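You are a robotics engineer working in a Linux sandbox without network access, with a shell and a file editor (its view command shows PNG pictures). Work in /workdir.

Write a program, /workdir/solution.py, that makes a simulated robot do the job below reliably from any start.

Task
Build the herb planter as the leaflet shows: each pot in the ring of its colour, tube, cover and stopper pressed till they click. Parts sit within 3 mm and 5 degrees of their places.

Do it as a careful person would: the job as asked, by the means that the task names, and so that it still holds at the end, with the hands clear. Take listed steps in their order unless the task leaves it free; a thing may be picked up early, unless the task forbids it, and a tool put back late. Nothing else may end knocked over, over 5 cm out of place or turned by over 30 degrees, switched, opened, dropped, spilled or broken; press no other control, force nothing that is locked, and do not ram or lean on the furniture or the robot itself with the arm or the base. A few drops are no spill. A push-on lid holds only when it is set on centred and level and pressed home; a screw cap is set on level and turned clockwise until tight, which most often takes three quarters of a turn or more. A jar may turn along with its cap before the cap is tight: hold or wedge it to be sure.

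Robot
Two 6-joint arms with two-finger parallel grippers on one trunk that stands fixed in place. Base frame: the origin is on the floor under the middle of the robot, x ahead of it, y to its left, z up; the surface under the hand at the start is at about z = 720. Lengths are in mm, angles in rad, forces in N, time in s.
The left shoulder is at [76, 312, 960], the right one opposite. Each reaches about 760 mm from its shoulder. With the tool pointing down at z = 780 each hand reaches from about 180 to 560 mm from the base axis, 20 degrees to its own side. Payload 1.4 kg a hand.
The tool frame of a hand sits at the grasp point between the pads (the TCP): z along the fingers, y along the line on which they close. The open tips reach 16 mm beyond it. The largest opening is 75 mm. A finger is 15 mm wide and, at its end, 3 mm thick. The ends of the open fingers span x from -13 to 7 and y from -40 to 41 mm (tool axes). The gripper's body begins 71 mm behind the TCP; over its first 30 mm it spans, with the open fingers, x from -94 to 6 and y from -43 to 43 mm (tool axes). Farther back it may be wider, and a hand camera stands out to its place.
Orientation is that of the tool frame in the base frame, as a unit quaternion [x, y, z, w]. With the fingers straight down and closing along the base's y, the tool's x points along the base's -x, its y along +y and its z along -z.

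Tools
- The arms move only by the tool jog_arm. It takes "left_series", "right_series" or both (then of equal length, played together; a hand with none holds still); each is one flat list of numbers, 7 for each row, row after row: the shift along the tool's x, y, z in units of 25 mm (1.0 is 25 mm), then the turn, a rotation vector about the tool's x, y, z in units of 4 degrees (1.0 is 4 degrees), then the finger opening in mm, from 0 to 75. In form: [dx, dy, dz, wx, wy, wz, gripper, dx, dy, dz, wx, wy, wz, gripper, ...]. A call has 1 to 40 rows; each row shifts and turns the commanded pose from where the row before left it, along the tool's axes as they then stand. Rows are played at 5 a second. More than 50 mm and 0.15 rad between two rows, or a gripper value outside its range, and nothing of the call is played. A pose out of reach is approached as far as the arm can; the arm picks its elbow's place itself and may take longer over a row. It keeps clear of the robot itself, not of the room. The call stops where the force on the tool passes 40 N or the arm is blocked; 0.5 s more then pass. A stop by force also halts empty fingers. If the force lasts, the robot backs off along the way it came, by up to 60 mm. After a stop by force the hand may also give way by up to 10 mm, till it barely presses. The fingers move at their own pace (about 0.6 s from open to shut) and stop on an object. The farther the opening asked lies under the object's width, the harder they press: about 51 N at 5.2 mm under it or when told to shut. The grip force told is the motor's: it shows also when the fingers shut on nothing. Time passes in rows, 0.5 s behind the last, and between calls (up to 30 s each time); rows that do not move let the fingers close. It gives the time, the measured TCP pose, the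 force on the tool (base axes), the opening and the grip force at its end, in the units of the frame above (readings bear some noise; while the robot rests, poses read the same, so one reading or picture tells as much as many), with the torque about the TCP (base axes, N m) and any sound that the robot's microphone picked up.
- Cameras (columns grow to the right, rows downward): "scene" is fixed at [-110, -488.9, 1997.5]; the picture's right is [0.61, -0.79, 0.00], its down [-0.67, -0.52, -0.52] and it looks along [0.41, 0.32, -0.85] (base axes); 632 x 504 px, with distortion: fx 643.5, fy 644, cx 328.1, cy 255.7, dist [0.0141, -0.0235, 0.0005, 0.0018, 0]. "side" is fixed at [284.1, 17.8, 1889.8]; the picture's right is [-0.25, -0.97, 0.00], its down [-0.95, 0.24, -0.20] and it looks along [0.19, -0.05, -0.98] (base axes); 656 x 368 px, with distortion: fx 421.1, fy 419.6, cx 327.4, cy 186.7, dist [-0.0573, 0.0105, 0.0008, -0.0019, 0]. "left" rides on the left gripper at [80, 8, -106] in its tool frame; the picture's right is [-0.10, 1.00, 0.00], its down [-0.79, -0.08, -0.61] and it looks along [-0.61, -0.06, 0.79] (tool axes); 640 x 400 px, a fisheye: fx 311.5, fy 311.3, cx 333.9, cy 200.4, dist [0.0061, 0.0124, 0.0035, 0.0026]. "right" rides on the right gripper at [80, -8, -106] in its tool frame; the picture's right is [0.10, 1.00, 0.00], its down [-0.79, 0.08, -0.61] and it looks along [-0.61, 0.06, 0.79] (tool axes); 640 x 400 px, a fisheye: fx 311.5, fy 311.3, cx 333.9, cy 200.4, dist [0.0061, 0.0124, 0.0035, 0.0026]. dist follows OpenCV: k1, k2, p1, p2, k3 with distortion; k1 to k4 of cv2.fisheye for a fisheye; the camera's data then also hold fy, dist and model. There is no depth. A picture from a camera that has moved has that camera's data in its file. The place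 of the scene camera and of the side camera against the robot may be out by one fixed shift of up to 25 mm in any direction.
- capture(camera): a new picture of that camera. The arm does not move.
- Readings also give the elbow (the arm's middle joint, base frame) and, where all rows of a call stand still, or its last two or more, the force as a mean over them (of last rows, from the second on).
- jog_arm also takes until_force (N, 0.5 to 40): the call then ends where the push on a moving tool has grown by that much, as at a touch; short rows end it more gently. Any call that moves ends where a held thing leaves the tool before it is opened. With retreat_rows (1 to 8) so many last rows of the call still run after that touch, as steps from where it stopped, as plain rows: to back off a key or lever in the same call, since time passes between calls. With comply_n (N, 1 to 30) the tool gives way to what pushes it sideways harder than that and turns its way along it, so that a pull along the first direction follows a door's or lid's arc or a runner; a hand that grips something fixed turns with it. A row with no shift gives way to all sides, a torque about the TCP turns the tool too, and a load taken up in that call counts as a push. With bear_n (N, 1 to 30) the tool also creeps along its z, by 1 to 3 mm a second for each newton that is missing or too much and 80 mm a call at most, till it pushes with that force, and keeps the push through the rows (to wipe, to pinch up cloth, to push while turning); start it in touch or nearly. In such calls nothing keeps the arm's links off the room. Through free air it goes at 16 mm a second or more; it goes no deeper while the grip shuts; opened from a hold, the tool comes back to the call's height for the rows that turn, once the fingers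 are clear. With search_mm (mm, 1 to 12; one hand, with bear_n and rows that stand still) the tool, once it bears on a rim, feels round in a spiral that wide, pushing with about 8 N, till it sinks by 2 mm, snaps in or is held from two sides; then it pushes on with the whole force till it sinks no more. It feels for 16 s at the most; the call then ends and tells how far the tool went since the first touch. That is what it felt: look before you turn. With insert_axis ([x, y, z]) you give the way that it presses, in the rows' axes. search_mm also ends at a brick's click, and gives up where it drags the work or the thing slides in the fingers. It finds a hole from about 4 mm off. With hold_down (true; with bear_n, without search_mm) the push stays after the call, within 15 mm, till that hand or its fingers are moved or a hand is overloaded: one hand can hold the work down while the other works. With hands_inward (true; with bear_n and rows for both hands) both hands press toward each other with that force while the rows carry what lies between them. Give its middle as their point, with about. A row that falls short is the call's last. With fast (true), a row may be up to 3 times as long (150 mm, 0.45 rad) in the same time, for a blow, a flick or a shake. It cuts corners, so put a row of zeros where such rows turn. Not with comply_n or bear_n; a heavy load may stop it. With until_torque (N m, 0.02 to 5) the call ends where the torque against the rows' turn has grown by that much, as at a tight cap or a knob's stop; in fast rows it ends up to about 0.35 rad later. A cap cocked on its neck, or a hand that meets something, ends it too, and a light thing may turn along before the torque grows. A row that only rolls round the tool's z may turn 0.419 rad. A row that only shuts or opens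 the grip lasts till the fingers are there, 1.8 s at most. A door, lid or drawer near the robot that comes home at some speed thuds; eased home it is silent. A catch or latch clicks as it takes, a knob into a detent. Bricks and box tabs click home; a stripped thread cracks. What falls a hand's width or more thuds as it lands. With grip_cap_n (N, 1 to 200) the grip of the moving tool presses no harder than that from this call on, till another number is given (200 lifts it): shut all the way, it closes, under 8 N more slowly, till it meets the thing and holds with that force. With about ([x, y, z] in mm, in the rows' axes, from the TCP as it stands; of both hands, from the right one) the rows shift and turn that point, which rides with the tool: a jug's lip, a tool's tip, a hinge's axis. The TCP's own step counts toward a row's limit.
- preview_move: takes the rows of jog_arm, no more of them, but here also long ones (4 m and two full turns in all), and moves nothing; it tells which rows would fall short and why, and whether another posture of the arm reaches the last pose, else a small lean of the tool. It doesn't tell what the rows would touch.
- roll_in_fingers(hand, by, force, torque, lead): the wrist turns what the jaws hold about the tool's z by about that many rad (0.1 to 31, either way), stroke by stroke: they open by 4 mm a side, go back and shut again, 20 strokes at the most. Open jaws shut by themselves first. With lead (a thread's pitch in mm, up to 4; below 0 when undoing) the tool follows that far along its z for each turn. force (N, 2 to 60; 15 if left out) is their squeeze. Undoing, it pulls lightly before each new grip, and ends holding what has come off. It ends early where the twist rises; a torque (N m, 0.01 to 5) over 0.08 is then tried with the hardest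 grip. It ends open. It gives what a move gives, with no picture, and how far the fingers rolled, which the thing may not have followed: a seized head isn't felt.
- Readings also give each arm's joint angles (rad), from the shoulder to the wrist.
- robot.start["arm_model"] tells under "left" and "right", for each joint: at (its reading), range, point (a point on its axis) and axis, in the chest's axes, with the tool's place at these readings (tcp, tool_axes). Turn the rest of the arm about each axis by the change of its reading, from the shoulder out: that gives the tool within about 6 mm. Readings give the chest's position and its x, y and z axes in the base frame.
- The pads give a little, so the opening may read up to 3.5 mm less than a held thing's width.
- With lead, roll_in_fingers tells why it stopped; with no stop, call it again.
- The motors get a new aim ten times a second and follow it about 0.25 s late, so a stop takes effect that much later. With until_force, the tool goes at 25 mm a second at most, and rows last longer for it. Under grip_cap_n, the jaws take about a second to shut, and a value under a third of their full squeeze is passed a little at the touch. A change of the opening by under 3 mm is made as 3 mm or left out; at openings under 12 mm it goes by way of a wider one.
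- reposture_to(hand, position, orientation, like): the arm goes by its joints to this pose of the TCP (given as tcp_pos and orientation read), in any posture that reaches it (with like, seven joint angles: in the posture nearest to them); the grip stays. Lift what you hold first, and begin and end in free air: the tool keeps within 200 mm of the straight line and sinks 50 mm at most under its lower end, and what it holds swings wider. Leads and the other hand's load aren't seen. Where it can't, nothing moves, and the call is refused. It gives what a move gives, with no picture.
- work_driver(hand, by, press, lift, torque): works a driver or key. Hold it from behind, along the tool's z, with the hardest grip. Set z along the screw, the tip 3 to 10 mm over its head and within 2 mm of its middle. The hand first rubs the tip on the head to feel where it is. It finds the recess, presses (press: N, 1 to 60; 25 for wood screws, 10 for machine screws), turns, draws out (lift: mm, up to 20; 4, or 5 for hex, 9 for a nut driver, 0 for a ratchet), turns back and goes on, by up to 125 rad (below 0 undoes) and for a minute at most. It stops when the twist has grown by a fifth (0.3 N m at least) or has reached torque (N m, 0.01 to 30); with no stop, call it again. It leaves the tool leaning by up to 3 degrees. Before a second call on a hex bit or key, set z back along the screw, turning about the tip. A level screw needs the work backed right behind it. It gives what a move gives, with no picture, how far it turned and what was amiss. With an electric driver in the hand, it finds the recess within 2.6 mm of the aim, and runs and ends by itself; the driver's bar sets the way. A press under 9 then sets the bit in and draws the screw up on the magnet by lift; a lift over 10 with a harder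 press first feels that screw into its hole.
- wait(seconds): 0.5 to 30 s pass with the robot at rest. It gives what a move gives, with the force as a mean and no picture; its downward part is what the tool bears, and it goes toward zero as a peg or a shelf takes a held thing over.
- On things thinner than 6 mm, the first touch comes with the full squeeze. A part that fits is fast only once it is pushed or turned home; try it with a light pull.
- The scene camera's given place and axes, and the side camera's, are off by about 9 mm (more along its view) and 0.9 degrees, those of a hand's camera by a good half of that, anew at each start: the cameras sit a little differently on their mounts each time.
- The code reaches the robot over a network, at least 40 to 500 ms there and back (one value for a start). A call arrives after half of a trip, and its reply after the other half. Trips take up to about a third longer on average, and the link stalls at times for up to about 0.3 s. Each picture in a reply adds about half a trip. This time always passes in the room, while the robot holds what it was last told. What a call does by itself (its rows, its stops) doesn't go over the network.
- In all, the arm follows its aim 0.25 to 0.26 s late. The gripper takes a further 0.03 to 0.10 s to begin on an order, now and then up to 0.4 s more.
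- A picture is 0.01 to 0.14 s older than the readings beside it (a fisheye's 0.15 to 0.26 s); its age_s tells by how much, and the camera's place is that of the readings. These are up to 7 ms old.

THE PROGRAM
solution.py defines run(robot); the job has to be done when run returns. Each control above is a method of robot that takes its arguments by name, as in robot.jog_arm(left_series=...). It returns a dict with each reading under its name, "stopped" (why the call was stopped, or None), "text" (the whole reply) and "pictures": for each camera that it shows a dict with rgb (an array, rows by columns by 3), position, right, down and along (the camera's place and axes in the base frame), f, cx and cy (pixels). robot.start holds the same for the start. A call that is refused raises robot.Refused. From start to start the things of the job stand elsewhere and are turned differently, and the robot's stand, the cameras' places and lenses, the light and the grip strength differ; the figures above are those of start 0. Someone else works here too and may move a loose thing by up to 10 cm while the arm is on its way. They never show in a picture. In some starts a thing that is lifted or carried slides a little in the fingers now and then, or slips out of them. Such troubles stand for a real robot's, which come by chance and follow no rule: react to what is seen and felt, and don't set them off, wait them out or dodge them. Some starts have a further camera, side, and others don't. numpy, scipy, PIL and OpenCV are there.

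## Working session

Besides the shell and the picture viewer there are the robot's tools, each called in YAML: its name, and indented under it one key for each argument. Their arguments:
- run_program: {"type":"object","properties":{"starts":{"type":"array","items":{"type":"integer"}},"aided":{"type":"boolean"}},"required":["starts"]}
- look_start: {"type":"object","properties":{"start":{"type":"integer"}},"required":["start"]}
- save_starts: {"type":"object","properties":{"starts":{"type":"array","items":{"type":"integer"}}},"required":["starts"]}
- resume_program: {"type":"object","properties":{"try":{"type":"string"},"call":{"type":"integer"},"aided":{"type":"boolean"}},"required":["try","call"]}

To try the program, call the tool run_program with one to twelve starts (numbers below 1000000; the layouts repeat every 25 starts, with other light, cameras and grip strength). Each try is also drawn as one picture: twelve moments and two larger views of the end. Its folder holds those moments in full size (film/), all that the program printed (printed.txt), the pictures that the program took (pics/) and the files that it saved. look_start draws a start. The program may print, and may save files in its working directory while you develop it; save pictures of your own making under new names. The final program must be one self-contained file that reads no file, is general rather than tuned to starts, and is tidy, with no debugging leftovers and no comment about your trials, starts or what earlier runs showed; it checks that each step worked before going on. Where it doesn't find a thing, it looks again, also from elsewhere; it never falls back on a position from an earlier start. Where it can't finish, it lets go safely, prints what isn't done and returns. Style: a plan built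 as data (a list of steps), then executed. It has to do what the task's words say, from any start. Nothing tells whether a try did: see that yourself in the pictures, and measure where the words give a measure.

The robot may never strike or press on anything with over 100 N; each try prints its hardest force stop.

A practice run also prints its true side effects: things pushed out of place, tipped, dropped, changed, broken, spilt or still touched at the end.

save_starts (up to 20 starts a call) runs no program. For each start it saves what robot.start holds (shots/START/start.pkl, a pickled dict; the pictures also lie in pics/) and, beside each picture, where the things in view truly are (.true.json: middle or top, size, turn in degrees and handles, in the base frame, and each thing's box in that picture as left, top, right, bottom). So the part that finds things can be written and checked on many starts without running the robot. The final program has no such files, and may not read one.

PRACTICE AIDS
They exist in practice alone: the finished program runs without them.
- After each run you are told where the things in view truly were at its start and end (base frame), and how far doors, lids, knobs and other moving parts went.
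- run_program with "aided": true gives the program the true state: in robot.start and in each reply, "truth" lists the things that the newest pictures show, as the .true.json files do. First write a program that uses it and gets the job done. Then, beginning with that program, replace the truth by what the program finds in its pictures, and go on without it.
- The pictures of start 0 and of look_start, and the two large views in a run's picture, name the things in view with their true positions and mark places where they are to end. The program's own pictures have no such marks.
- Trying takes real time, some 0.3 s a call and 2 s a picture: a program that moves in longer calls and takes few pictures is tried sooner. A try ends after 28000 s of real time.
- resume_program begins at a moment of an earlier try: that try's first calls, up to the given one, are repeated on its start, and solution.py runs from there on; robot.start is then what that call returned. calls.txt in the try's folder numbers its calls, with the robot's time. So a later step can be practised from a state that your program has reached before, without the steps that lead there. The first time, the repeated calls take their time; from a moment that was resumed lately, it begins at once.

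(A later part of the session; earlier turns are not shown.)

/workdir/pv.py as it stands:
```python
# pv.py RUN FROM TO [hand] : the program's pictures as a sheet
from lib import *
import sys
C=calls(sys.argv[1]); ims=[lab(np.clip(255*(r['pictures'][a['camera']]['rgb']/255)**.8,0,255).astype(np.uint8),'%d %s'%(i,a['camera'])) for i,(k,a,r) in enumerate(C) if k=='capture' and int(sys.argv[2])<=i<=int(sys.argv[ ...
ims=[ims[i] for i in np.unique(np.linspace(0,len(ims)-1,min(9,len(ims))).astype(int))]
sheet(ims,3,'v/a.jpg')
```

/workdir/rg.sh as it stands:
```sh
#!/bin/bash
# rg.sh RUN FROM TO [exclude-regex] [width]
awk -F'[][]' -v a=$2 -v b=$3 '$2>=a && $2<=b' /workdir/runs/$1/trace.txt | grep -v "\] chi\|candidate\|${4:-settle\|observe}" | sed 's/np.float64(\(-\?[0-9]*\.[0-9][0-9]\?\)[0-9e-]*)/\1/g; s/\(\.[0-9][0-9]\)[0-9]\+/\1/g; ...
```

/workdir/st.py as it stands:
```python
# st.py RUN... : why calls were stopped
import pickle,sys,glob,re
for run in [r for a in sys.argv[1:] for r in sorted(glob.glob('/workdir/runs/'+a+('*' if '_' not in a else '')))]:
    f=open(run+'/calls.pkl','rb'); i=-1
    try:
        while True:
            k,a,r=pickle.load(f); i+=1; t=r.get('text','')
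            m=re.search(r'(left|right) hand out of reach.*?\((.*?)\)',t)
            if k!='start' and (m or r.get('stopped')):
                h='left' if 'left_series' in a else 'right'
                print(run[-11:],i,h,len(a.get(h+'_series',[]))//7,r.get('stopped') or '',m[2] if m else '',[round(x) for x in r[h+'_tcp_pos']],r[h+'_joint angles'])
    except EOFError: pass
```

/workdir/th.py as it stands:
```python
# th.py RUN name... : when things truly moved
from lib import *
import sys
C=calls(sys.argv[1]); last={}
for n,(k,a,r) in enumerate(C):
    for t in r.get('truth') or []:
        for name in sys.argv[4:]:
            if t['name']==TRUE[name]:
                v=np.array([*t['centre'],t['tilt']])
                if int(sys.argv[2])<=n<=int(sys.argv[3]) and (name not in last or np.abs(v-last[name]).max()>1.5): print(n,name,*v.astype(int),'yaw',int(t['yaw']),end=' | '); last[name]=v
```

run_program:
  starts: [22,18,16,14,8,2,11,20]
  aided: true

```text
start 22: the program ran to its end; ended at 1427 s after 788 calls; force stops 0; side effects: none; picture: runs/029_start22/film.png
truly, at the start (base frame, mm): teal planter middle [562.0, -2.0, 755.0], turned -89.0 degrees; planter deck middle [380.0, -307.0, 751.0], turned -89.0 degrees; basil pot middle [507.0, 253.0, 778.0], turned -180.0 degrees; purple basil pot middle [430.0, 175.0, 777.0], turned -171.0 degrees; oregano pot middle [384.0, 280.0, 776.0], turned 88.0 degrees; level float middle [540.0, -315.0, 779.0], turned -89.0 degrees; gauge tube middle [570.0, -178.0, 745.0], turned 112.0 degrees; gauge cover middle [476.0, -184.0, 747.0], turned -4.0 degrees; filler stopper middle [571.0, 300.0, 741.0], turned -180.0 degrees; planter parts board middle [460.0, -306.0, 734.0], turned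 -89.0 degrees; herb pot board middle [455.0, 290.0, 725.0], turned -90.0 degrees; red towel middle [499.0, 552.0, 742.0], its own corners [[456.0, 447.0, 746.0], [587.0, 487.0, 723.0], [509.0, 514.0, 780.0], [400.0, 660.0, 723.0]], 19% lying open
truly, at the end (base frame, mm): teal planter middle [386.0, -16.0, 755.0], turned -92.0 degrees; planter deck middle [386.0, -16.0, 803.0], turned -92.0 degrees; basil pot middle [371.0, 33.0, 800.0], turned 73.0 degrees; purple basil pot middle [369.0, -35.0, 799.0], turned 142.0 degrees; oregano pot middle [367.0, -102.0, 798.0], turned 53.0 degrees; level float middle [412.0, 83.0, 790.0], turned -89.0 degrees; gauge tube middle [412.0, 83.0, 780.0], turned 23.0 degrees; gauge cover middle [412.0, 83.0, 838.0], turned 118.0 degrees; filler stopper middle [362.0, 85.0, 800.0], turned 137.0 degrees; planter parts board middle [460.0, -306.0, 734.0], turned -89.0 degrees; herb pot board middle [455.0, 290.0, 725.0], turned -90.0 degrees; red towel middle [499.0, 552.0, 742.0], its own corners [[456.0, 447.0, 746.0], [587.0, 487.0, 723.0], [509.0, 514.0, 780.0], [400.0, 660.0, 723.0]], 19% lying open
set the orange pot in its ring: the left arm was stopped on its way
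The planter is built.

start 18: the program ran to its end; ended at 978 s after 719 calls; force stops 0; side effects: none; picture: runs/029_start18/film.png
truly, at the start (base frame, mm): teal planter middle [546.0, -13.0, 755.0], turned -90.0 degrees; planter deck middle [341.0, -218.0, 751.0], turned -84.0 degrees; basil pot middle [406.0, 285.0, 778.0], turned -14.0 degrees; purple basil pot middle [372.0, 175.0, 777.0], turned -104.0 degrees; oregano pot middle [404.0, 372.0, 776.0], turned -18.0 degrees; level float middle [535.0, -300.0, 779.0], turned -90.0 degrees; gauge tube middle [433.0, -404.0, 745.0], turned 120.0 degrees; gauge cover middle [465.0, -263.0, 747.0], turned 151.0 degrees; filler stopper middle [588.0, 322.0, 741.0], turned -114.0 degrees; herb pot board middle [451.0, 278.0, 725.0], turned -90.0 degrees; planter parts board middle [455.0, -290.0, 734.0], turned -90.0 degrees; red towel middle [499.0, 552.0, 742.0], its own corners [[456.0, 447.0, 746.0], [588.0, 487.0, 723.0], [509.0, 514.0, 780.0], [400.0, 659.0, 723.0]], 19% lying open
truly, at the end (base frame, mm): teal planter middle [371.0, -13.0, 755.0], turned -90.0 degrees; planter deck middle [371.0, -13.0, 803.0], turned -90.0 degrees; basil pot middle [354.0, 36.0, 800.0], turned -148.0 degrees; purple basil pot middle [355.0, -33.0, 799.0], turned -150.0 degrees; oregano pot middle [354.0, -99.0, 798.0], turned -94.0 degrees; level float middle [394.0, 87.0, 790.0], turned -56.0 degrees; gauge tube middle [394.0, 87.0, 780.0], turned -165.0 degrees; gauge cover middle [394.0, 87.0, 838.0], turned -165.0 degrees; filler stopper middle [344.0, 87.0, 800.0], turned -36.0 degrees; herb pot board middle [451.0, 278.0, 725.0], turned -90.0 degrees; planter parts board middle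 [455.0, -290.0, 734.0], turned -90.0 degrees; red towel middle [499.0, 552.0, 742.0], its own corners [[456.0, 447.0, 746.0], [588.0, 487.0, 723.0], [509.0, 514.0, 780.0], [400.0, 659.0, 723.0]], 19% lying open
press the stopper in: the stopper is not before the fingers
The planter is built.

start 16: the program ran to its end; ended at 1180 s after 777 calls; force stops 0; side effects: none; picture: runs/029_start16/film.png
truly, at the start (base frame, mm): teal planter middle [541.0, -6.0, 755.0], turned -89.0 degrees; planter deck middle [360.0, -329.0, 751.0], turned 121.0 degrees; basil pot middle [525.0, 391.0, 778.0], turned 82.0 degrees; purple basil pot middle [596.0, 332.0, 777.0], turned 175.0 degrees; oregano pot middle [332.0, 289.0, 776.0], turned 53.0 degrees; level float middle [513.0, -311.0, 779.0], turned -93.0 degrees; gauge tube middle [554.0, -364.0, 745.0], turned -142.0 degrees; gauge cover middle [548.0, -251.0, 747.0], turned -32.0 degrees; filler stopper middle [453.0, 348.0, 741.0], turned 100.0 degrees; herb pot board middle [465.0, 291.0, 725.0], turned -91.0 degrees; planter parts board middle [433.0, -297.0, 734.0], turned -93.0 degrees; red towel middle [499.0, 552.0, 742.0], its own corners [[456.0, 447.0, 746.0], [588.0, 487.0, 723.0], [509.0, 514.0, 780.0], [400.0, 660.0, 723.0]], 19% lying open
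truly, at the end (base frame, mm): teal planter middle [376.0, 2.0, 755.0], turned -90.0 degrees; planter deck middle [377.0, 3.0, 803.0], turned -90.0 degrees; basil pot middle [361.0, 50.0, 800.0], turned -23.0 degrees; purple basil pot middle [360.0, -16.0, 799.0], turned -172.0 degrees; oregano pot middle [360.0, -83.0, 798.0], turned 37.0 degrees; level float middle [399.0, 102.0, 790.0], turned -29.0 degrees; gauge tube middle [399.0, 102.0, 780.0], turned -46.0 degrees; gauge cover middle [399.0, 102.0, 838.0], turned 133.0 degrees; filler stopper middle [349.0, 103.0, 800.0], turned 85.0 degrees; planter parts board middle [433.0, -297.0, 734.0], turned -93.0 degrees; herb pot board middle [465.0, 291.0, 725.0], turned -91.0 degrees; red towel middle [499.0, 552.0, 742.0], its own corners [[456.0, 447.0, 746.0], [588.0, 487.0, 723.0], [509.0, 514.0, 780.0], [400.0, 660.0, 723.0]], 19% lying open
draw the planter near: the planter is not before the fingers
The planter is built.

start 14: the program ran to its end; ended at 1190 s after 859 calls; force stops 0; side effects: none; picture: runs/029_start14/film.png
truly, at the start (base frame, mm): teal planter middle [515.0, -50.0, 755.0], turned -90.0 degrees; planter deck middle [263.0, -396.0, 750.0], turned 94.0 degrees; basil pot middle [470.0, 201.0, 778.0], turned 169.0 degrees; purple basil pot middle [331.0, 312.0, 777.0], turned 61.0 degrees; oregano pot middle [623.0, 328.0, 746.0], turned -98.0 degrees; level float middle [469.0, -343.0, 779.0], turned -86.0 degrees; gauge tube middle [508.0, -292.0, 745.0], turned 164.0 degrees; gauge cover middle [283.0, -231.0, 747.0], turned -38.0 degrees; filler stopper middle [344.0, 166.0, 741.0], turned 141.0 degrees; herb pot board middle [405.0, 240.0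, 725.0], turned -90.0 degrees; planter parts board middle [388.0, -339.0, 734.0], turned -86.0 degrees; red towel middle [449.0, 502.0, 742.0], its own corners [[406.0, 397.0, 746.0], [538.0, 437.0, 723.0], [459.0, 464.0, 780.0], [350.0, 610.0, 723.0]], 19% lying open
truly, at the end (base frame, mm): teal planter middle [401.0, -36.0, 755.0], turned -90.0 degrees; planter deck middle [402.0, -37.0, 803.0], turned -90.0 degrees; basil pot middle [386.0, 11.0, 800.0], turned 8.0 degrees; purple basil pot middle [385.0, -56.0, 799.0], turned -133.0 degrees; oregano pot middle [384.0, -122.0, 798.0], turned 69.0 degrees; level float middle [424.0, 63.0, 790.0], turned -19.0 degrees; gauge tube middle [424.0, 63.0, 780.0], turned -1.0 degrees; gauge cover middle [424.0, 63.0, 838.0], turned -19.0 degrees; filler stopper middle [374.0, 64.0, 800.0], turned 22.0 degrees; planter parts board middle [388.0, -339.0, 734.0], turned -86.0 degrees; red towel middle [449.0, 502.0, 742.0], its own corners [[406.0, 397.0, 746.0], [538.0, 437.0, 723.0], [459.0, 464.0, 780.0], [350.0, 610.0, 723.0]], 19% lying open; herb pot board middle [405.0, 240.0, 725.0], turned -90.0 degrees
set the orange pot in its ring: the left arm was stopped on its way
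The planter is built.

start 8: the program ran to its end; ended at 1333 s after 829 calls; force stops 0; side effects: none; picture: runs/029_start8/film.png
truly, at the start (base frame, mm): teal planter middle [565.0, 0.0, 755.0], turned -90.0 degrees; planter deck middle [321.0, -317.0, 751.0], turned -79.0 degrees; basil pot middle [531.0, 178.0, 778.0], turned 119.0 degrees; purple basil pot middle [426.0, 164.0, 777.0], turned 95.0 degrees; oregano pot middle [347.0, 106.0, 747.0], turned 9.0 degrees; level float middle [525.0, -295.0, 779.0], turned -84.0 degrees; gauge tube middle [509.0, -379.0, 745.0], turned 144.0 degrees; gauge cover middle [440.0, -289.0, 747.0], turned -38.0 degrees; filler stopper middle [367.0, 220.0, 741.0], turned 117.0 degrees; herb pot board middle [431.0, 289.0, 725.0], turned -91.0 degrees; planter parts board middle [444.0, -293.0, 734.0], turned -84.0 degrees
truly, at the end (base frame, mm): teal planter middle [377.0, -18.0, 755.0], turned -93.0 degrees; planter deck middle [377.0, -18.0, 803.0], turned -93.0 degrees; basil pot middle [364.0, 30.0, 800.0], turned -6.0 degrees; purple basil pot middle [360.0, -37.0, 799.0], turned 117.0 degrees; oregano pot middle [357.0, -104.0, 798.0], turned 23.0 degrees; level float middle [405.0, 81.0, 790.0], turned -87.0 degrees; gauge tube middle [404.0, 80.0, 780.0], turned 88.0 degrees; gauge cover middle [404.0, 80.0, 838.0], turned 119.0 degrees; filler stopper middle [355.0, 83.0, 800.0], turned -4.0 degrees; herb pot board middle [431.0, 289.0, 725.0], turned -91.0 degrees; planter parts board middle [444.0, -293.0, 734.0], turned -84.0 degrees; red towel middle [499.0, 552.0, 742.0], its own corners [[456.0, 447.0, 746.0], [588.0, 487.0, 723.0], [509.0, 514.0, 780.0], [400.0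, 659.0, 723.0]], 19% lying open
press the stopper in: the stopper is not before the fingers
The planter is built.

start 2: the program ran to its end; ended at 707 s after 502 calls; force stops 0; side effects: none; picture: runs/029_start2/film.png
truly, at the start (base frame, mm): teal planter middle [544.0, -7.0, 755.0], turned -90.0 degrees; planter deck middle [372.0, -290.0, 751.0], turned -90.0 degrees; basil pot middle [536.0, 255.0, 778.0], turned 154.0 degrees; purple basil pot middle [307.0, 180.0, 777.0], turned -100.0 degrees; oregano pot middle [353.0, 371.0, 776.0], turned -174.0 degrees; level float middle [532.0, -299.0, 779.0], turned -90.0 degrees; gauge tube middle [530.0, -368.0, 745.0], turned 119.0 degrees; gauge cover middle [480.0, -250.0, 747.0], turned -107.0 degrees; filler stopper middle [619.0, 156.0, 733.0], turned -28.0 degrees; herb pot board middle [439.0, 286.0, 725.0], turned -91.0 degrees; planter parts board middle [452.0, -290.0, 734.0], turned -90.0 degrees
truly, at the end (base frame, mm): teal planter middle [396.0, -8.0, 755.0], turned -89.0 degrees; planter deck middle [397.0, -9.0, 803.0], turned -89.0 degrees; basil pot middle [536.0, 255.0, 778.0], turned 154.0 degrees; purple basil pot middle [306.0, 180.0, 777.0], turned -100.0 degrees; oregano pot middle [353.0, 371.0, 776.0], turned -174.0 degrees; level float middle [532.0, -299.0, 779.0], turned -90.0 degrees; gauge tube middle [530.0, -368.0, 745.0], turned 119.0 degrees; gauge cover middle [483.0, -251.0, 747.0], turned -12.0 degrees; filler stopper middle [434.0, 246.0, 744.0], turned 160.0 degrees; herb pot board middle [438.0, 286.0, 725.0], turned -91.0 degrees; planter parts board middle [452.0, -290.0, 734.0], turned -90.0 degrees; red towel middle [499.0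, 552.0, 742.0], its own corners [[456.0, 447.0, 746.0], [588.0, 487.0, 723.0], [509.0, 514.0, 780.0], [400.0, 659.0, 723.0]], 19% lying open
press the stopper in: the stopper is not between the fingers
press the stopper in: the grip on the stopper failed
press the stopper in: the grip on the stopper failed
press the stopper in: the grip on the stopper failed
press the stopper in: the stopper has moved
press the stopper in: the grip on the stopper failed
press the stopper in: the stopper has moved
press the stopper in: the grip on the stopper failed
Not done: press the stopper in; press the tube in; stand the float in the tube; check that the deck lies flat; press the cover on; set the orange pot in its ring; set the purple pot in its ring; set the yellow pot in its ring; check that the deck still lies flat; check that the pots still sit

start 11: the program ran to its end; ended at 1386 s after 968 calls; force stops 0; side effects: none; picture: runs/029_start11/film.png
truly, at the start (base frame, mm): teal planter middle [515.0, -12.0, 755.0], turned -89.0 degrees; planter deck middle [351.0, -325.0, 751.0], turned -80.0 degrees; basil pot middle [687.0, 237.0, 747.0], turned 80.0 degrees; purple basil pot middle [547.0, 213.0, 777.0], turned 85.0 degrees; oregano pot middle [391.0, 108.0, 746.0], turned -166.0 degrees; level float middle [524.0, -320.0, 779.0], turned -85.0 degrees; gauge tube middle [535.0, -368.0, 745.0], turned -46.0 degrees; gauge cover middle [590.0, -379.0, 747.0], turned 144.0 degrees; filler stopper middle [531.0, 329.0, 741.0], turned -93.0 degrees; herb pot board middle [455.0, 290.0, 725.0], turned -90.0 degrees; planter parts board middle [444.0, -318.0, 734.0], turned -85.0 degrees; red towel middle [499.0, 552.0, 742.0], its own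 corners [[456.0, 447.0, 746.0], [588.0, 487.0, 723.0], [509.0, 514.0, 780.0], [400.0, 659.0, 723.0]], 19% lying open
truly, at the end (base frame, mm): teal planter middle [389.0, -20.0, 755.0], turned -90.0 degrees; planter deck middle [390.0, -21.0, 803.0], turned -90.0 degrees; basil pot middle [374.0, 26.0, 800.0], turned 164.0 degrees; purple basil pot middle [375.0, -40.0, 799.0], turned 41.0 degrees; oregano pot middle [374.0, -108.0, 798.0], turned -139.0 degrees; level float middle [412.0, 79.0, 790.0], turned -25.0 degrees; gauge tube middle [412.0, 79.0, 780.0], turned -104.0 degrees; gauge cover middle [412.0, 79.0, 838.0], turned 135.0 degrees; filler stopper middle [362.0, 79.0, 800.0], turned -138.0 degrees; planter parts board middle [444.0, -318.0, 734.0], turned -85.0 degrees; herb pot board middle [455.0, 290.0, 725.0], turned -90.0 degrees; red towel middle [499.0, 552.0, 742.0], its own corners [[456.0, 447.0, 746.0], [588.0, 487.0, 723.0], [509.0, 514.0, 780.0], [400.0, 659.0, 723.0]], 19% lying open
The planter is built.

start 20: the program ran to its end; ended at 1762 s after 942 calls; force stops 0; side effects: none; picture: runs/029_start20/film.png
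truly, at the start (base frame, mm): teal planter middle [549.0, -16.0, 755.0], turned -89.0 degrees; planter deck middle [385.0, -200.0, 751.0], turned -98.0 degrees; basil pot middle [418.0, 74.0, 746.0], turned -165.0 degrees; purple basil pot middle [357.0, 247.0, 777.0], turned 118.0 degrees; oregano pot middle [581.0, 179.0, 776.0], turned 69.0 degrees; level float middle [517.0, -331.0, 779.0], turned -93.0 degrees; gauge tube middle [407.0, -367.0, 745.0], turned 56.0 degrees; gauge cover middle [573.0, -281.0, 747.0], turned 124.0 degrees; filler stopper middle [331.0, 382.0, 741.0], turned 3.0 degrees; herb pot board middle [435.0, 290.0, 725.0], turned -89.0 degrees; planter parts board middle [437.0, -317.0, 734.0], turned -93.0 degrees; red towel middle [499.0, 552.0, 742.0], its own corners [[456.0, 447.0, 746.0], [588.0, 487.0, 723.0], [509.0, 514.0, 780.0], [400.0, 660.0, 723.0]], 19% lying open
truly, at the end (base frame, mm): teal planter middle [391.0, -24.0, 755.0], turned -89.0 degrees; planter deck middle [391.0, -24.0, 803.0], turned -89.0 degrees; basil pot middle [375.0, 23.0, 800.0], turned -64.0 degrees; purple basil pot middle [376.0, -43.0, 799.0], turned 88.0 degrees; oregano pot middle [377.0, -111.0, 798.0], turned 16.0 degrees; level float middle [411.0, 76.0, 790.0], turned -80.0 degrees; gauge tube middle [412.0, 76.0, 780.0], turned 73.0 degrees; gauge cover middle [412.0, 76.0, 838.0], turned -2.0 degrees; filler stopper middle [362.0, 75.0, 800.0], turned -145.0 degrees; planter parts board middle [437.0, -317.0, 734.0], turned -93.0 degrees; herb pot board middle [435.0, 290.0, 725.0], turned -89.0 degrees; red towel middle [499.0, 552.0, 742.0], its own corners [[456.0, 447.0, 746.0], [588.0, 487.0, 723.0], [509.0, 514.0, 780.0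], [400.0, 660.0, 723.0]], 19% lying open
press the cover on: the right arm was stopped on its way
press the cover on: the cover is not before the fingers
The planter is built.
```

```bash
cd /workdir; export OMP_NUM_THREADS=1; python sm.py 029; python st.py 029 | cut -c1-220; bash rg.sh 029_start2 135 502 "settle" 170 | head -120; python th.py 029_start2 135 502 stopper
```

```text
029_start11 find@42 | draw@139 | deck@196 fr p1 | stopper@263 fl p1 | tube@527 H fr H p2 | float@597 fr p1 | chk@605 | cover@678 fl p3 | orange@783 fl H p1 | purple@840 fl p1 | yellow@933 fl H p1 | chk@941 | chk@967 | end@968 | time 1924 cpu 144
029_start14 find@42 | draw@76 | deck@173 fr fr p1 | stopper@236 fl p1 | tube@390 fr fr H p2 | float@463 fr p2 | chk@471 | cover@570 fr H p2 | orange@650 fl <598 left tool> !599:left arm was stopped on its wa fl p1 | purple@706 fl p1 | yellow@825 fl H p2 | chk@833 | chk@858 | end@859 | time 1748 cpu 137
029_start16 find@42 | draw@97 !55:fingers | deck@162 fr p1 | stopper@234 fl p2 | tube@384 fr H p3 | float@463 fr p1 | chk@472 | cover@562 fr H p1 | orange@618 fl p1 | purple@675 fl p1 | yellow@743 fl p1 | chk@751 | chk@776 | end@777 | time 1660 cpu 112
029_start18 find@42 | draw@123 | deck@157  p1 | stopper@256 fl !170:fingers fl p3 | tube@357 fr H p1 | float@428 fr p1 | chk@436 | cover@524 fr H p1 | orange@575 fl p1 | purple@631 fl p1 | yellow@683 fl p1 | chk@692 | chk@718 | end@719 | time 1415 cpu 108
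029_start2 find@42 | draw@90 | deck@152 fr p1 | end@502 fl !210:fingers fl H !274:stopper failed H !314:stopper failed H !351:stopper failed H !384:stopper has moved H !422:stopper failed H !456:stopper has moved H !490:stopper failed | time 1001 cpu 89
029_start20 find@41 | draw@211 | deck@248  p1 | stopper@329 fl p1 | tube@435 fr H p1 | float@499 fr p1 | chk@507 | cover@673 fr H !576:right arm was stopped on its w !632:fingers P12 p2 | orange@805 fl H p1 | purple@856 fl p1 | yellow@906 fl p1 | chk@915 | chk@941 | end@942 | time 2269 cpu 136
029_start22 find@42 | draw@76 | deck@174 fr p3 | stopper@248 fl p1 | tube@360 fr H p2 | float@458 fr p3 | chk@466 | cover@562 fr H p2 | orange@650 fl <590 left tool> !591:left arm was stopped on its wa <594 left tool> fl p1 | purple@699 fl p1 | yellow@752 fl p1 | chk@761 | chk@787 | end@788 | time 1999 cpu 111
029_start8 find@42 | draw@145 | deck@224 fr p2 | stopper@305 fl !240:fingers fl p1 | tube@431 fr H p2 | float@502 fr p1 | chk@510 | cover@603 fr H p2 | orange@661 fl p1 | purple@711 fl p1 | yellow@794 fl H p1 | chk@802 | chk@828 | end@829 | time 1833 cpu 125
029_start14 598 left 7 stopped in row 7 (left hand): the held thing left the tool; the commanded pose is now the measured one  [466, 199, 848] [0.14, 0.693, 0.0, 1.422, 0.97, 1.515, 0.904]
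029_start20 575 right 21  row 19: the arm would meet the other arm; short by 19.0 mm and 0.0 rad [254, 43, 992] [1.239, 0.297, 0.0, 1.489, 1.117, 2.238, 1.18]
029_start20 610 left 4  row 3: the arm would meet the other arm; short by 7.0 mm and 0.017 rad [409, 70, 858] [0.449, 0.648, 0.0, 1.471, 1.023, 1.496, 1.454]
029_start22 590 left 7 stopped in row 7 (left hand): the held thing left the tool; the commanded pose is now the measured one  [502, 255, 840] [0.105, 0.864, 0.0, 1.141, 1.052, 1.602, 0.096]
029_start22 594 left 5 stopped in row 3 (left hand): the held thing left the tool; the commanded pose is now the measured one  [497, 254, 862] [0.106, 0.834, 0.0, 1.107, 1.129, 1.599, 0.096]
[135] dipped [-6.7 -5.09 18.55 -7.07 -5.36 11.08 -6.88 -4.89 9.56 -7.24 -5.17 2.09]
[141] observe right {'planter': None, 'deck': 0.94}
[141] in hand deck 0.93 [-0.82 0.44 0.48 0.01 -0.01 -0.01]
[142] observe left {'planter': 0.88, 'deck': 0.61, 'purple pot': 0.88, 'stopper': 0}
[142] level [-3.4 0.27 1.59 -4.05 0.26 0.88 -3.4 1.77 1.08 -4.05 1.76 0.37] [-1.0, -1.4, 11.1]
[145] observe right {'planter': None, 'deck': 0.94}
[145] in hand deck 0.94 [-0.87 0.45 0.44 0.01 -0.01 -0.01]
[146] observe left {'planter': 0.92, 'deck': 0.61, 'purple pot': 0.89, 'stopper': 0}
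[146] before release deck [4.13 2.13 0.56]
[151] observe right {'planter': None, 'deck': 0.96}
[152] observe left {'planter': 0.93, 'deck': 0.59, 'purple pot': 0.91, 'stopper': 0}
[152] released deck [4.53 2.21 0.69] T:deck [397.0, -9.0, 803.0] y-89 t0 T:planter [396.0, -8.0, 755.0] y-89 t0
[152] DONE lay the deck into the planter
[157] observe left {'stopper': 0.63, 'deck': 0.67}
[161] observe left {'stopper': 0, 'orange pot': 0.72}
[165] observe left {'stopper': 0.6, 'orange pot': 0.87, 'purple pot': 0.78, 'yellow pot': 0.95}
[165] search stopper 0.57 [ 0.93 -0.01 0.36 599.04 172.85 725.84]
[185] search stopper 0.82 [ 0.93 -0.02 0.36 599.58 172.54 725.54]
[185] option left 1.31 [ 0.98 0. 0.21 -9.96 0. 11.35] None
[185] option left 0.9 [ 1. 0. -0. -10.5 0. 13.5] None
[185] option left 0.07 [ 0.98 0. 0.21 -12.4 0. 10.83] None
[185] option left -0.29 [ 1. 0. -0. -13. 0. 13.5] None
[185] option left -1.65 [ 0. -1. 0. 1.5 13. 11.5] 0.72
[185] fetch stopper left -5.92 8 [ 0.02 1. -0. 0.93 -0.02 0.36 0.36 -0.01 -0.93 605.7 173.92 741.79]
[189] observe left {'stopper': 0.77, 'orange pot': 0.83}
[192] observe left {'stopper': 0.58, 'orange pot': 0.76}
[203] descent [ 1.51 -8.82 13.72]
[204] observe left {'stopper': 0.61, 'orange pot': 0.7}
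[204] take miss stopper [ 2.01 -8.47 14. ] 22 room 2.9
[209] descent [0.8 1.64 0.36]
[210] observe left {'stopper': 0}
[210] TROUBLE press the stopper in the stopper is not between the fingers 
[214] observe left {'stopper': 0, 'deck': 0.64}
[218] observe left {'stopper': 0, 'orange pot': 0.73}
[222] observe left {'stopper': 0, 'orange pot': 0.79, 'purple pot': 0.92, 'yellow pot': 0.76}
[222] search stopper 1.08 [ 0.99 -0.1 -0.05 603.36 106.77 732.76]
[222] option left 0.85 [ 0.81 0. 0.59 -7.61 0. 7.61] 2.22
[222] option left -1.09 [ 0.81 0. 0.59 -9.64 0. 6.15] 2.25
[222] option left -1.61 [ 0.91 0. 0.41 -11.27 0. 8.34] 1.36
[222] fetch stopper left -1.93 18 [ -0.84 0.08 -0.54 0.1 1. 0. 0.54 -0.05 -0.84 611.34 105.98 739.95]
[226] observe left {'stopper': 0.82}
[229] observe left {'stopper': 0.66}
[234] descent [-0.02 -1.33 0.93]
[235] observe left {'stopper': 0.68}
[235] take miss stopper [0.65 1.09 1.35] 22 room 0.0
[236] gripped 25.4 58.1
[239] observe left {'stopper': 0.7}
[239] in hand stopper 0.70 [ 1.51 -0.12 -0.64 -0. 0. -0. ]
[239] meeting 2.14 [ -0.5 0.22 -0.84 0.87 0.13 -0.48 0. -0.97 -0.26 350. -110. 910. ] [ -0.96 0.18 0.23 0.29 0.65 0.7 -0.02 0.74 -0.67 350.59 -131.87 916.92]
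[243] observe left {'stopper': 0.56, 'float': 0.81, 'cover': 0.85}
[243] in hand stopper 0.55 [ 1.57 -0.17 -0.78 -0.01 -0. -0. ]
[247] observe right {'stopper': 0.98, 'deck': 0.95, 'cover': 0.85, 'tube': 1.0}
[250] observe right {'stopper': 0.92, 'deck': 0.95, 'float': 0.84, 'cover': 0.88, 'tube': 0.93}
[255] descent [ 0.68 -0.69 14.51]
[256] observe right {'stopper': 0.99, 'deck': 0.97, 'float': 0.99, 'cover': 0.78, 'tube': 0.97}
[256] take miss stopper [ 0.54 0.1 15.79] 22 room 2.6
[265] descent [ 0.41 -1.24 13.72]
[266] observe right {'stopper': 0.87, 'deck': 0.99, 'float': 1.0, 'cover': 0.83, 'tube': 0.98}
[266] take miss stopper [ 1.32 -0.83 15.82] 22 room 2.6
[271] descent [ 0.99 -0.65 14.31]
[272] observe right {'stopper': 0.81, 'deck': 0.97, 'float': 0.99, 'cover': 0.76, 'tube': 0.94}
[272] take miss stopper [ 1.3 -0.83 15.96] 22 room 2.6
[273] gripped 0.0 42.0
[274] TROUBLE press the stopper in the grip on the stopper failed 
[277] meeting 2.03 [ -0.5 0.22 -0.84 0.87 0.13 -0.48 0. -0.97 -0.26 350. -110. 910. ] [ -0.96 0.19 0.2 0.27 0.68 0.68 -0.01 0.71 -0.71 350.62 -132.23 917.55]
[282] observe left {'stopper': 0.7, 'float': 0.78, 'cover': 0.9}
[282] in hand stopper 0.70 [ 2.31 0.17 -0.01 0.02 -0.03 0. ]
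[286] observe right {'stopper': 1.0, 'deck': 0.94, 'cover': 0.87, 'tube': 0.98}
[290] observe right {'stopper': 0.93, 'deck': 0.95, 'float': 0.84, 'cover': 0.82, 'tube': 0.96}
[299] descent [-1.23 -0.2 15.34]
[300] observe right {'stopper': 0.98, 'deck': 0.97, 'float': 0.98, 'cover': 0.73, 'tube': 0.96}
[300] take miss stopper [ 0.31 0.18 16.47] 22 room 2.5
[305] descent [-1.27 -1.45 15.88]
[306] observe right {'stopper': 0.94, 'deck': 0.96, 'float': 1.0, 'cover': 0.72, 'tube': 0.95}
[306] take miss stopper [-0.79 -0.75 17.28] 22 room 2.5
[311] descent [ 0.85 0.19 13.3 ]
[312] observe right {'stopper': 0.8, 'deck': 0.99, 'float': 0.99, 'cover': 0.77, 'tube': 0.94}
[312] take miss stopper [ 1.96 -0.59 15.53] 22 room 2.5
[313] gripped 0.0 44.4
[314] TROUBLE press the stopper in the grip on the stopper failed 
[317] meeting 1.99 [ -0.5 0.22 -0.84 0.87 0.13 -0.48 0. -0.97 -0.26 350. -110. 910. ] [ -0.96 0.19 0.19 0.27 0.69 0.68 -0. 0.7 -0.71 350.48 -132.07 917.57]
[322] observe left {'stopper': 0.71, 'float': 0.86, 'cover': 0.84}
[322] in hand stopper 0.71 [ 2.39 0.26 -0.09 0.02 -0.04 0. ]
[326] observe right {'stopper': 0.97, 'deck': 0.91, 'cover': 0.89, 'tube': 0.94}
[329] observe right {'stopper': 1.0, 'deck': 0.96, 'float': 0.9, 'cover': 0.78, 'tube': 0.94}
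[334] descent [ 0.8 -2.31 15.85]
[335] observe right {'stopper': 1.0, 'deck': 0.97, 'float': 0.99, 'cover': 0.74, 'tube': 0.95}
[335] take miss stopper [ 1.01 -1.72 17.02] 22 room 2.5
[340] descent [ 1.68 -1.68 15.44]
[341] observe right {'stopper': 1.0, 'deck': 0.97, 'float': 0.98, 'cover': 0.74, 'tube': 0.93}
[341] take miss stopper [ 1.67 -1.16 16.44] 22 room 2.5
[348] descent [ 0.89 -1.24 15.16]
[349] observe right {'stopper': 1.0, 'deck': 0.96, 'float': 1.0, 'cover': 0.76, 'tube': 0.95}
[349] take miss stopper [ 1.96 -1.34 16.84] 22 room 2.5
[350] gripped 0.0 34.4
[351] TROUBLE press the stopper in the grip on the stopper failed 
[354] meeting 1.90 [ -0.5 0.22 -0.84 0.87 0.13 -0.48 0. -0.97 -0.26 350. -110. 910. ] [ -0.96 0.19 0.19 0.27 0.69 0.67 -0. 0.7 -0.72 350.3 -131.65 917.47]
[359] observe left {'stopper': 0.71, 'float': 0.88, 'cover': 0.86}
[359] in hand stopper 0.70 [ 2.53 0.34 -0.47 0.03 -0.04 -0. ]
[363] observe right {'stopper': 0.93, 'deck': 0.94, 'cover': 0.82, 'tube': 0.97}
[366] observe right {'stopper': 0.95, 'deck': 0.94, 'float': 0.89, 'cover': 0.72, 'tube': 0.97}
[371] descent [ 0.38 -1.6 15.49]
[372] observe right {'stopper': 0.99, 'deck': 0.95, 'float': 1.0, 'cover': 0.77, 'tube': 0.97}
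[372] take miss stopper [ 0.29 -0.56 16.34] 22 room 2.5
[377] descent [-2.02 -0.14 16.68]
[378] observe right {'stopper': 0.89, 'deck': 0.97, 'float': 0.98, 'cover': 0.76, 'tube': 0.96}
[378] take miss stopper [-1.69 -0.06 17.93] 22 room 2.5
[383] descent [ 1.01 -0.03 13.99]
[384] observe right {'stopper': 0.84, 'deck': 0.97, 'float': 0.97, 'cover': 0.74, 'tube': 0.89}
[384] TROUBLE press the stopper in the stopper has moved 
[386] meeting 1.91 [ -0.5 0.22 -0.84 0.87 0.13 -0.48 0. -0.97 -0.26 350. -110. 910. ] [ -0.96 0.19 0.19 0.27 0.69 0.68 0. 0.7 -0.71 350.17 -131.63 917.3 ]
[391] observe left {'stopper': 0.64, 'float': 0.87, 'cover': 0.88}
[391] in hand stopper 0.64 [ 2.54 0.48 -0.61 0.04 -0.04 0. ]
[395] observe right {'stopper': 1.0, 'deck': 0.94, 'cover': 0.9, 'tube': 0.96}
[398] observe right {'stopper': 0.95, 'deck': 0.96, 'float': 0.94, 'cover': 0.78, 'tube': 0.99}
[403] descent [ 0.83 -0.94 15.56]
[404] observe right {'stopper': 0.85, 'deck': 0.97, 'float': 0.99, 'cover': 0.72, 'tube': 0.95}
[404] take miss stopper [ 1.32 -0.82 16.54] 22 room 2.4
[411] descent [ 0.81 -0.91 15.7 ]
[412] observe right {'stopper': 0.97, 'deck': 0.96, 'float': 0.98, 'cover': 0.78, 'tube': 0.94}
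135 stopper 619 156 733 65 yaw -28 | 205 stopper 627 143 734 90 yaw 84 | 206 stopper 627 138 734 90 yaw 84 | 208 stopper 622 100 734 90 yaw -96 | 209 stopper 621 90 734 90 yaw -96 | 237 stopper 618 90 774 91 yaw -97 | 240 stopper 355 -127 894 59 yaw -175 | 241 stopper 357 -129 896 58 yaw -175 | 254 stopper 359 -122 887 59 yaw -174 | 257 stopper 359 -125 890 58 yaw -175 | 264 stopper 359 -119 884 60 yaw -173 | 267 stopper 358 -124 888 58 yaw -175 | 270 stopper 358 -116 881 61 yaw -173 | 273 stopper 356 -118 879 61 yaw -173 | 274 stopper 357 -124 885 59 yaw -175 | 277 stopper 355 -123 927 59 yaw -175 | 279 stopper 354 -124 894 59 yaw -175 | 280 stopper 356 -126 897 58 yaw -176 | 289 stopper 355 -125 895 58 yaw -176 | 298 stopper 355 -119 887 59 yaw -175 | 301 stopper 354 -122 890 59 yaw -176 | 304 stopper 354 -114 880 61 yaw -173 | 307 stopper 352 -121 885 59 yaw -175 | 310 stopper 354 -113 878 62 yaw -173 | 313 stopper 350 -115 877 62 yaw -174 | 314 stopper 351 -121 883 59 yaw -175 | 317 stopper 350 -121 926 59 yaw -176 | 319 stopper 352 -123 896 59 yaw -176 | 320 stopper 354 -125 898 57 yaw -177 | 332 stopper 353 -125 896 58 yaw -177 | 333 stopper 352 -119 887 60 yaw -175 | 336 stopper 352 -122 890 59 yaw -176 | 339 stopper 351 -115 881 61 yaw -174 | 342 stopper 350 -121 886 59 yaw -176 | 347 stopper 349 -114 877 62 yaw -174 | 350 stopper 347 -116 877 62 yaw -174 | 351 stopper 348 -121 883 59 yaw -176 | 353 stopper 346 -122 883 59 yaw -176 | 354 stopper 345 -121 925 59 yaw -176 | 356 stopper 349 -125 896 59 yaw -176 | 357 stopper 351 -126 898 57 yaw -177 | 367 stopper 351 -126 896 57 yaw -177 | 370 stopper 355 -117 886 60 yaw -174 | 373 stopper 357 -119 888 59 yaw -175 | 376 stopper 358 -113 879 61 yaw -172 | 379 stopper 358 -118 884 59 yaw -174 | 382 stopper 358 -111 876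 62 yaw -171 | 385 stopper 358 -118 882 59 yaw -174 | 386 stopper 358 -118 925 59 yaw -174 | 388 stopper 353 -126 895 59 yaw -175 | 389 stopper 353 -128 896 57 yaw -176 | 402 stopper 351 -122 886 60 yaw -175 | 405 stopper 350 -124 888 59 yaw -176 | 410 stopper 351 -117 880 61 yaw -174 | 413 stopper 349 -124 885 59 yaw -176 | 418 stopper 349 -115 876 62 yaw -173 | 421 stopper 344 -120 875 62 yaw -174 | 422 stopper 341 -121 874 62 yaw -175 | 424 stopper 345 -125 881 60 yaw -176 | 425 stopper 345 -125 922 60 yaw -176 | 427 stopper 349 -127 896 59 yaw -177 | 428 stopper 351 -128 898 57 yaw -177 | 439 stopper 351 -127 896 58 yaw -177 | 442 stopper 355 -119 889 59 yaw -175 | 445 stopper 355 -121 890 58 yaw -176 | 448 stopper 355 -112 880 61 yaw -174 | 451 stopper 354 -119 885 59 yaw -176 | 454 stopper 354 -111 877 62 yaw -173 | 457 stopper 353 -119 883 59 yaw -175 | 458 stopper 353 -118 925 60 yaw -175 | 460 stopper 351 -124 895 59 yaw -176 | 461 stopper 352 -126 896 58 yaw -177 | 474 stopper 350 -119 885 60 yaw -176 | 477 stopper 349 -123 888 59 yaw -177 | 480 stopper 348 -116 880 61 yaw -175 | 483 stopper 348 -122 885 59 yaw -176 | 486 stopper 348 -113 875 62 yaw -174 | 489 stopper 345 -117 875 62 yaw -174 | 490 stopper 341 -118 874 62 yaw -175 | 491 stopper 345 -123 881 60 yaw -176 | 492 stopper 413 249 789 90 yaw 162 | 493 stopper 416 249 788 90 yaw 162 | 496 stopper 419 251 759 90 yaw 161 | 497 stopper 422 251 744 91 yaw 161 | 501 stopper 434 246 744 90 yaw 160 | 
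```

```bash
cd /workdir; export OMP_NUM_THREADS=1; python pv.py 029_start2 186 273
```

```text
(no output)
```

View /workdir/v/a.jpg

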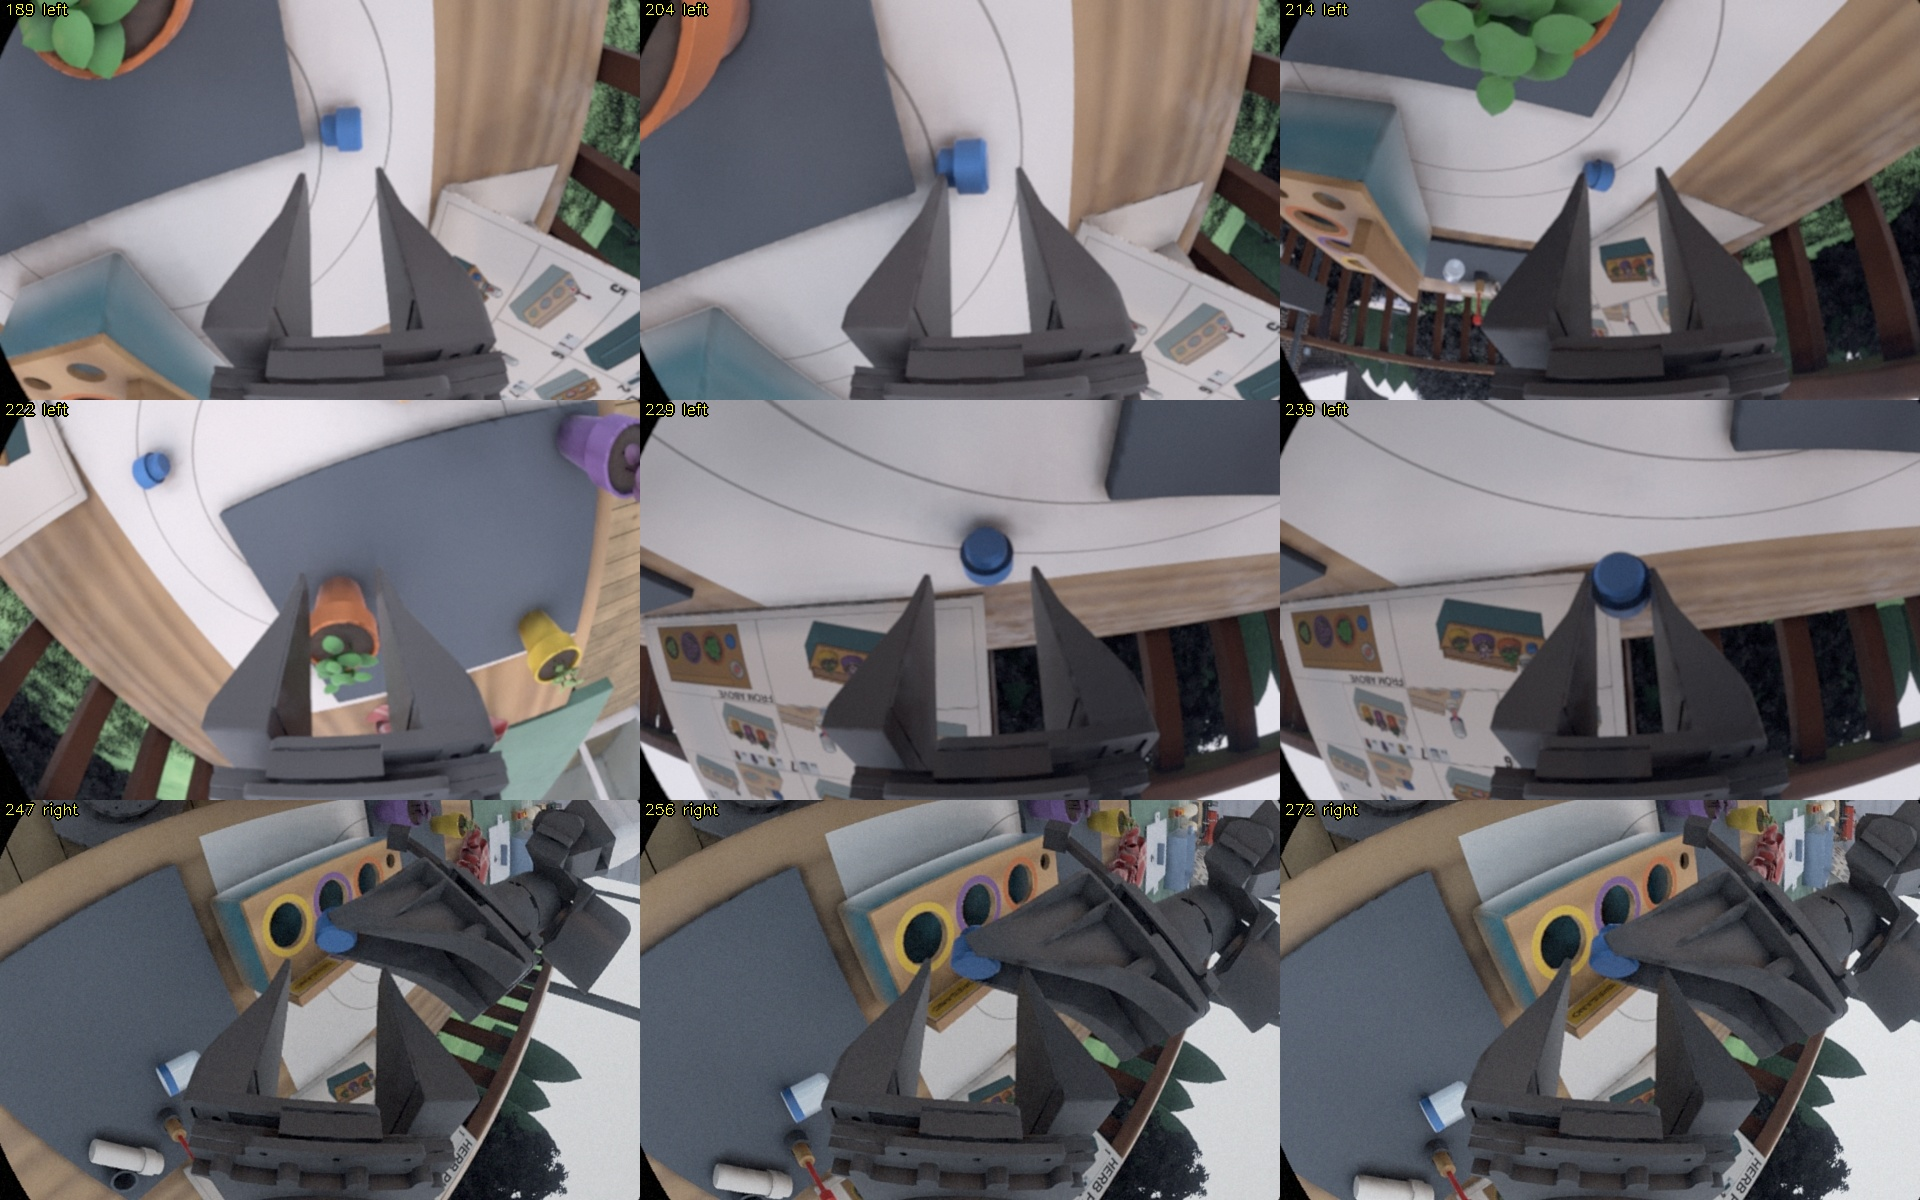

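```bash
cd /workdir && ls && wc -l src/* && cat build.py ed.py t_job.py
```

```text
__pycache__
b1.py
b2.py
b3.py
b4.py
b5.py
b6.py
ba1.py
ba2.py
ba3.py
ba4.py
ba5.py
body.pkl
body2.pkl
build.py
cal.pkl
col.py
cq.py
cups.pkl
d1.py
d2.py
dbg1.py
det.py
dev.py
ed.py
fing.pkl
fing.py
fl.py
gv.py
jolt.py
k0.py
k1.py
kin.py
lf.py
lib.py
maps.py
np14.py
pf.py
pics
pk.py
plan_all.py
plan_near.py
prof.py
pv.py
pz.py
rec.py
rg.sh
rs.py
runs
sh.py
sheet.py
shots
sm.py
sn.py
sn2.py
solution.py
src
src_022
src_025
src_027
src_v1
st.py
start0
t1.py
t2.py
t3.py
t4.py
t5.py
t6.py
t7.py
t_job.py
t_press.py
t_probe.py
t_probe2.py
t_s1.py
t_s2.py
t_show.py
t_survey.py
tab.py
th.py
tr.sh
tv.py
v
vis.py
   186 src/p1_geom.py
   278 src/p2_shapes.py
   180 src/p3_vision.py
   360 src/p4_scene.py
   160 src/p5_arm.py
   248 src/p6_plan.py
   294 src/p7_hands.py
   547 src/p8_job.py
    44 src/p9_run.py
  2297 total
import sys,glob
s=''.join(open(f).read() for f in sorted(glob.glob('/workdir/src/p*.py')))
for extra in sys.argv[1:]: s+='\n'+open('/workdir/'+extra).read()
open('/workdir/solution.py','w').write(s.rstrip('\n')+'\n')
def sub(f,a,b):
    f='/workdir/src/'+[n for n in __import__('os').listdir('/workdir/src') if n.startswith(f)][0]
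    s=open(f).read(); assert s.count(a)==1,(f,s.count(a),a); open(f,'w').write(s.replace(a,b))
def between(f,a,b,new):
    f='/workdir/src/'+[n for n in __import__('os').listdir('/workdir/src') if n.startswith(f)][0]
    s=open(f).read(); i=s.index(a); j=s.index(b,i+1) if b else len(s); open(f,'w').write(s[:i]+new+s[j:])
_run=run
def run(robot):
    import time
    t=time.time()
    try: _run(Rec(robot))
    finally: trace('real time',round(time.time()-t),'cpu',round(time.process_time()))
```

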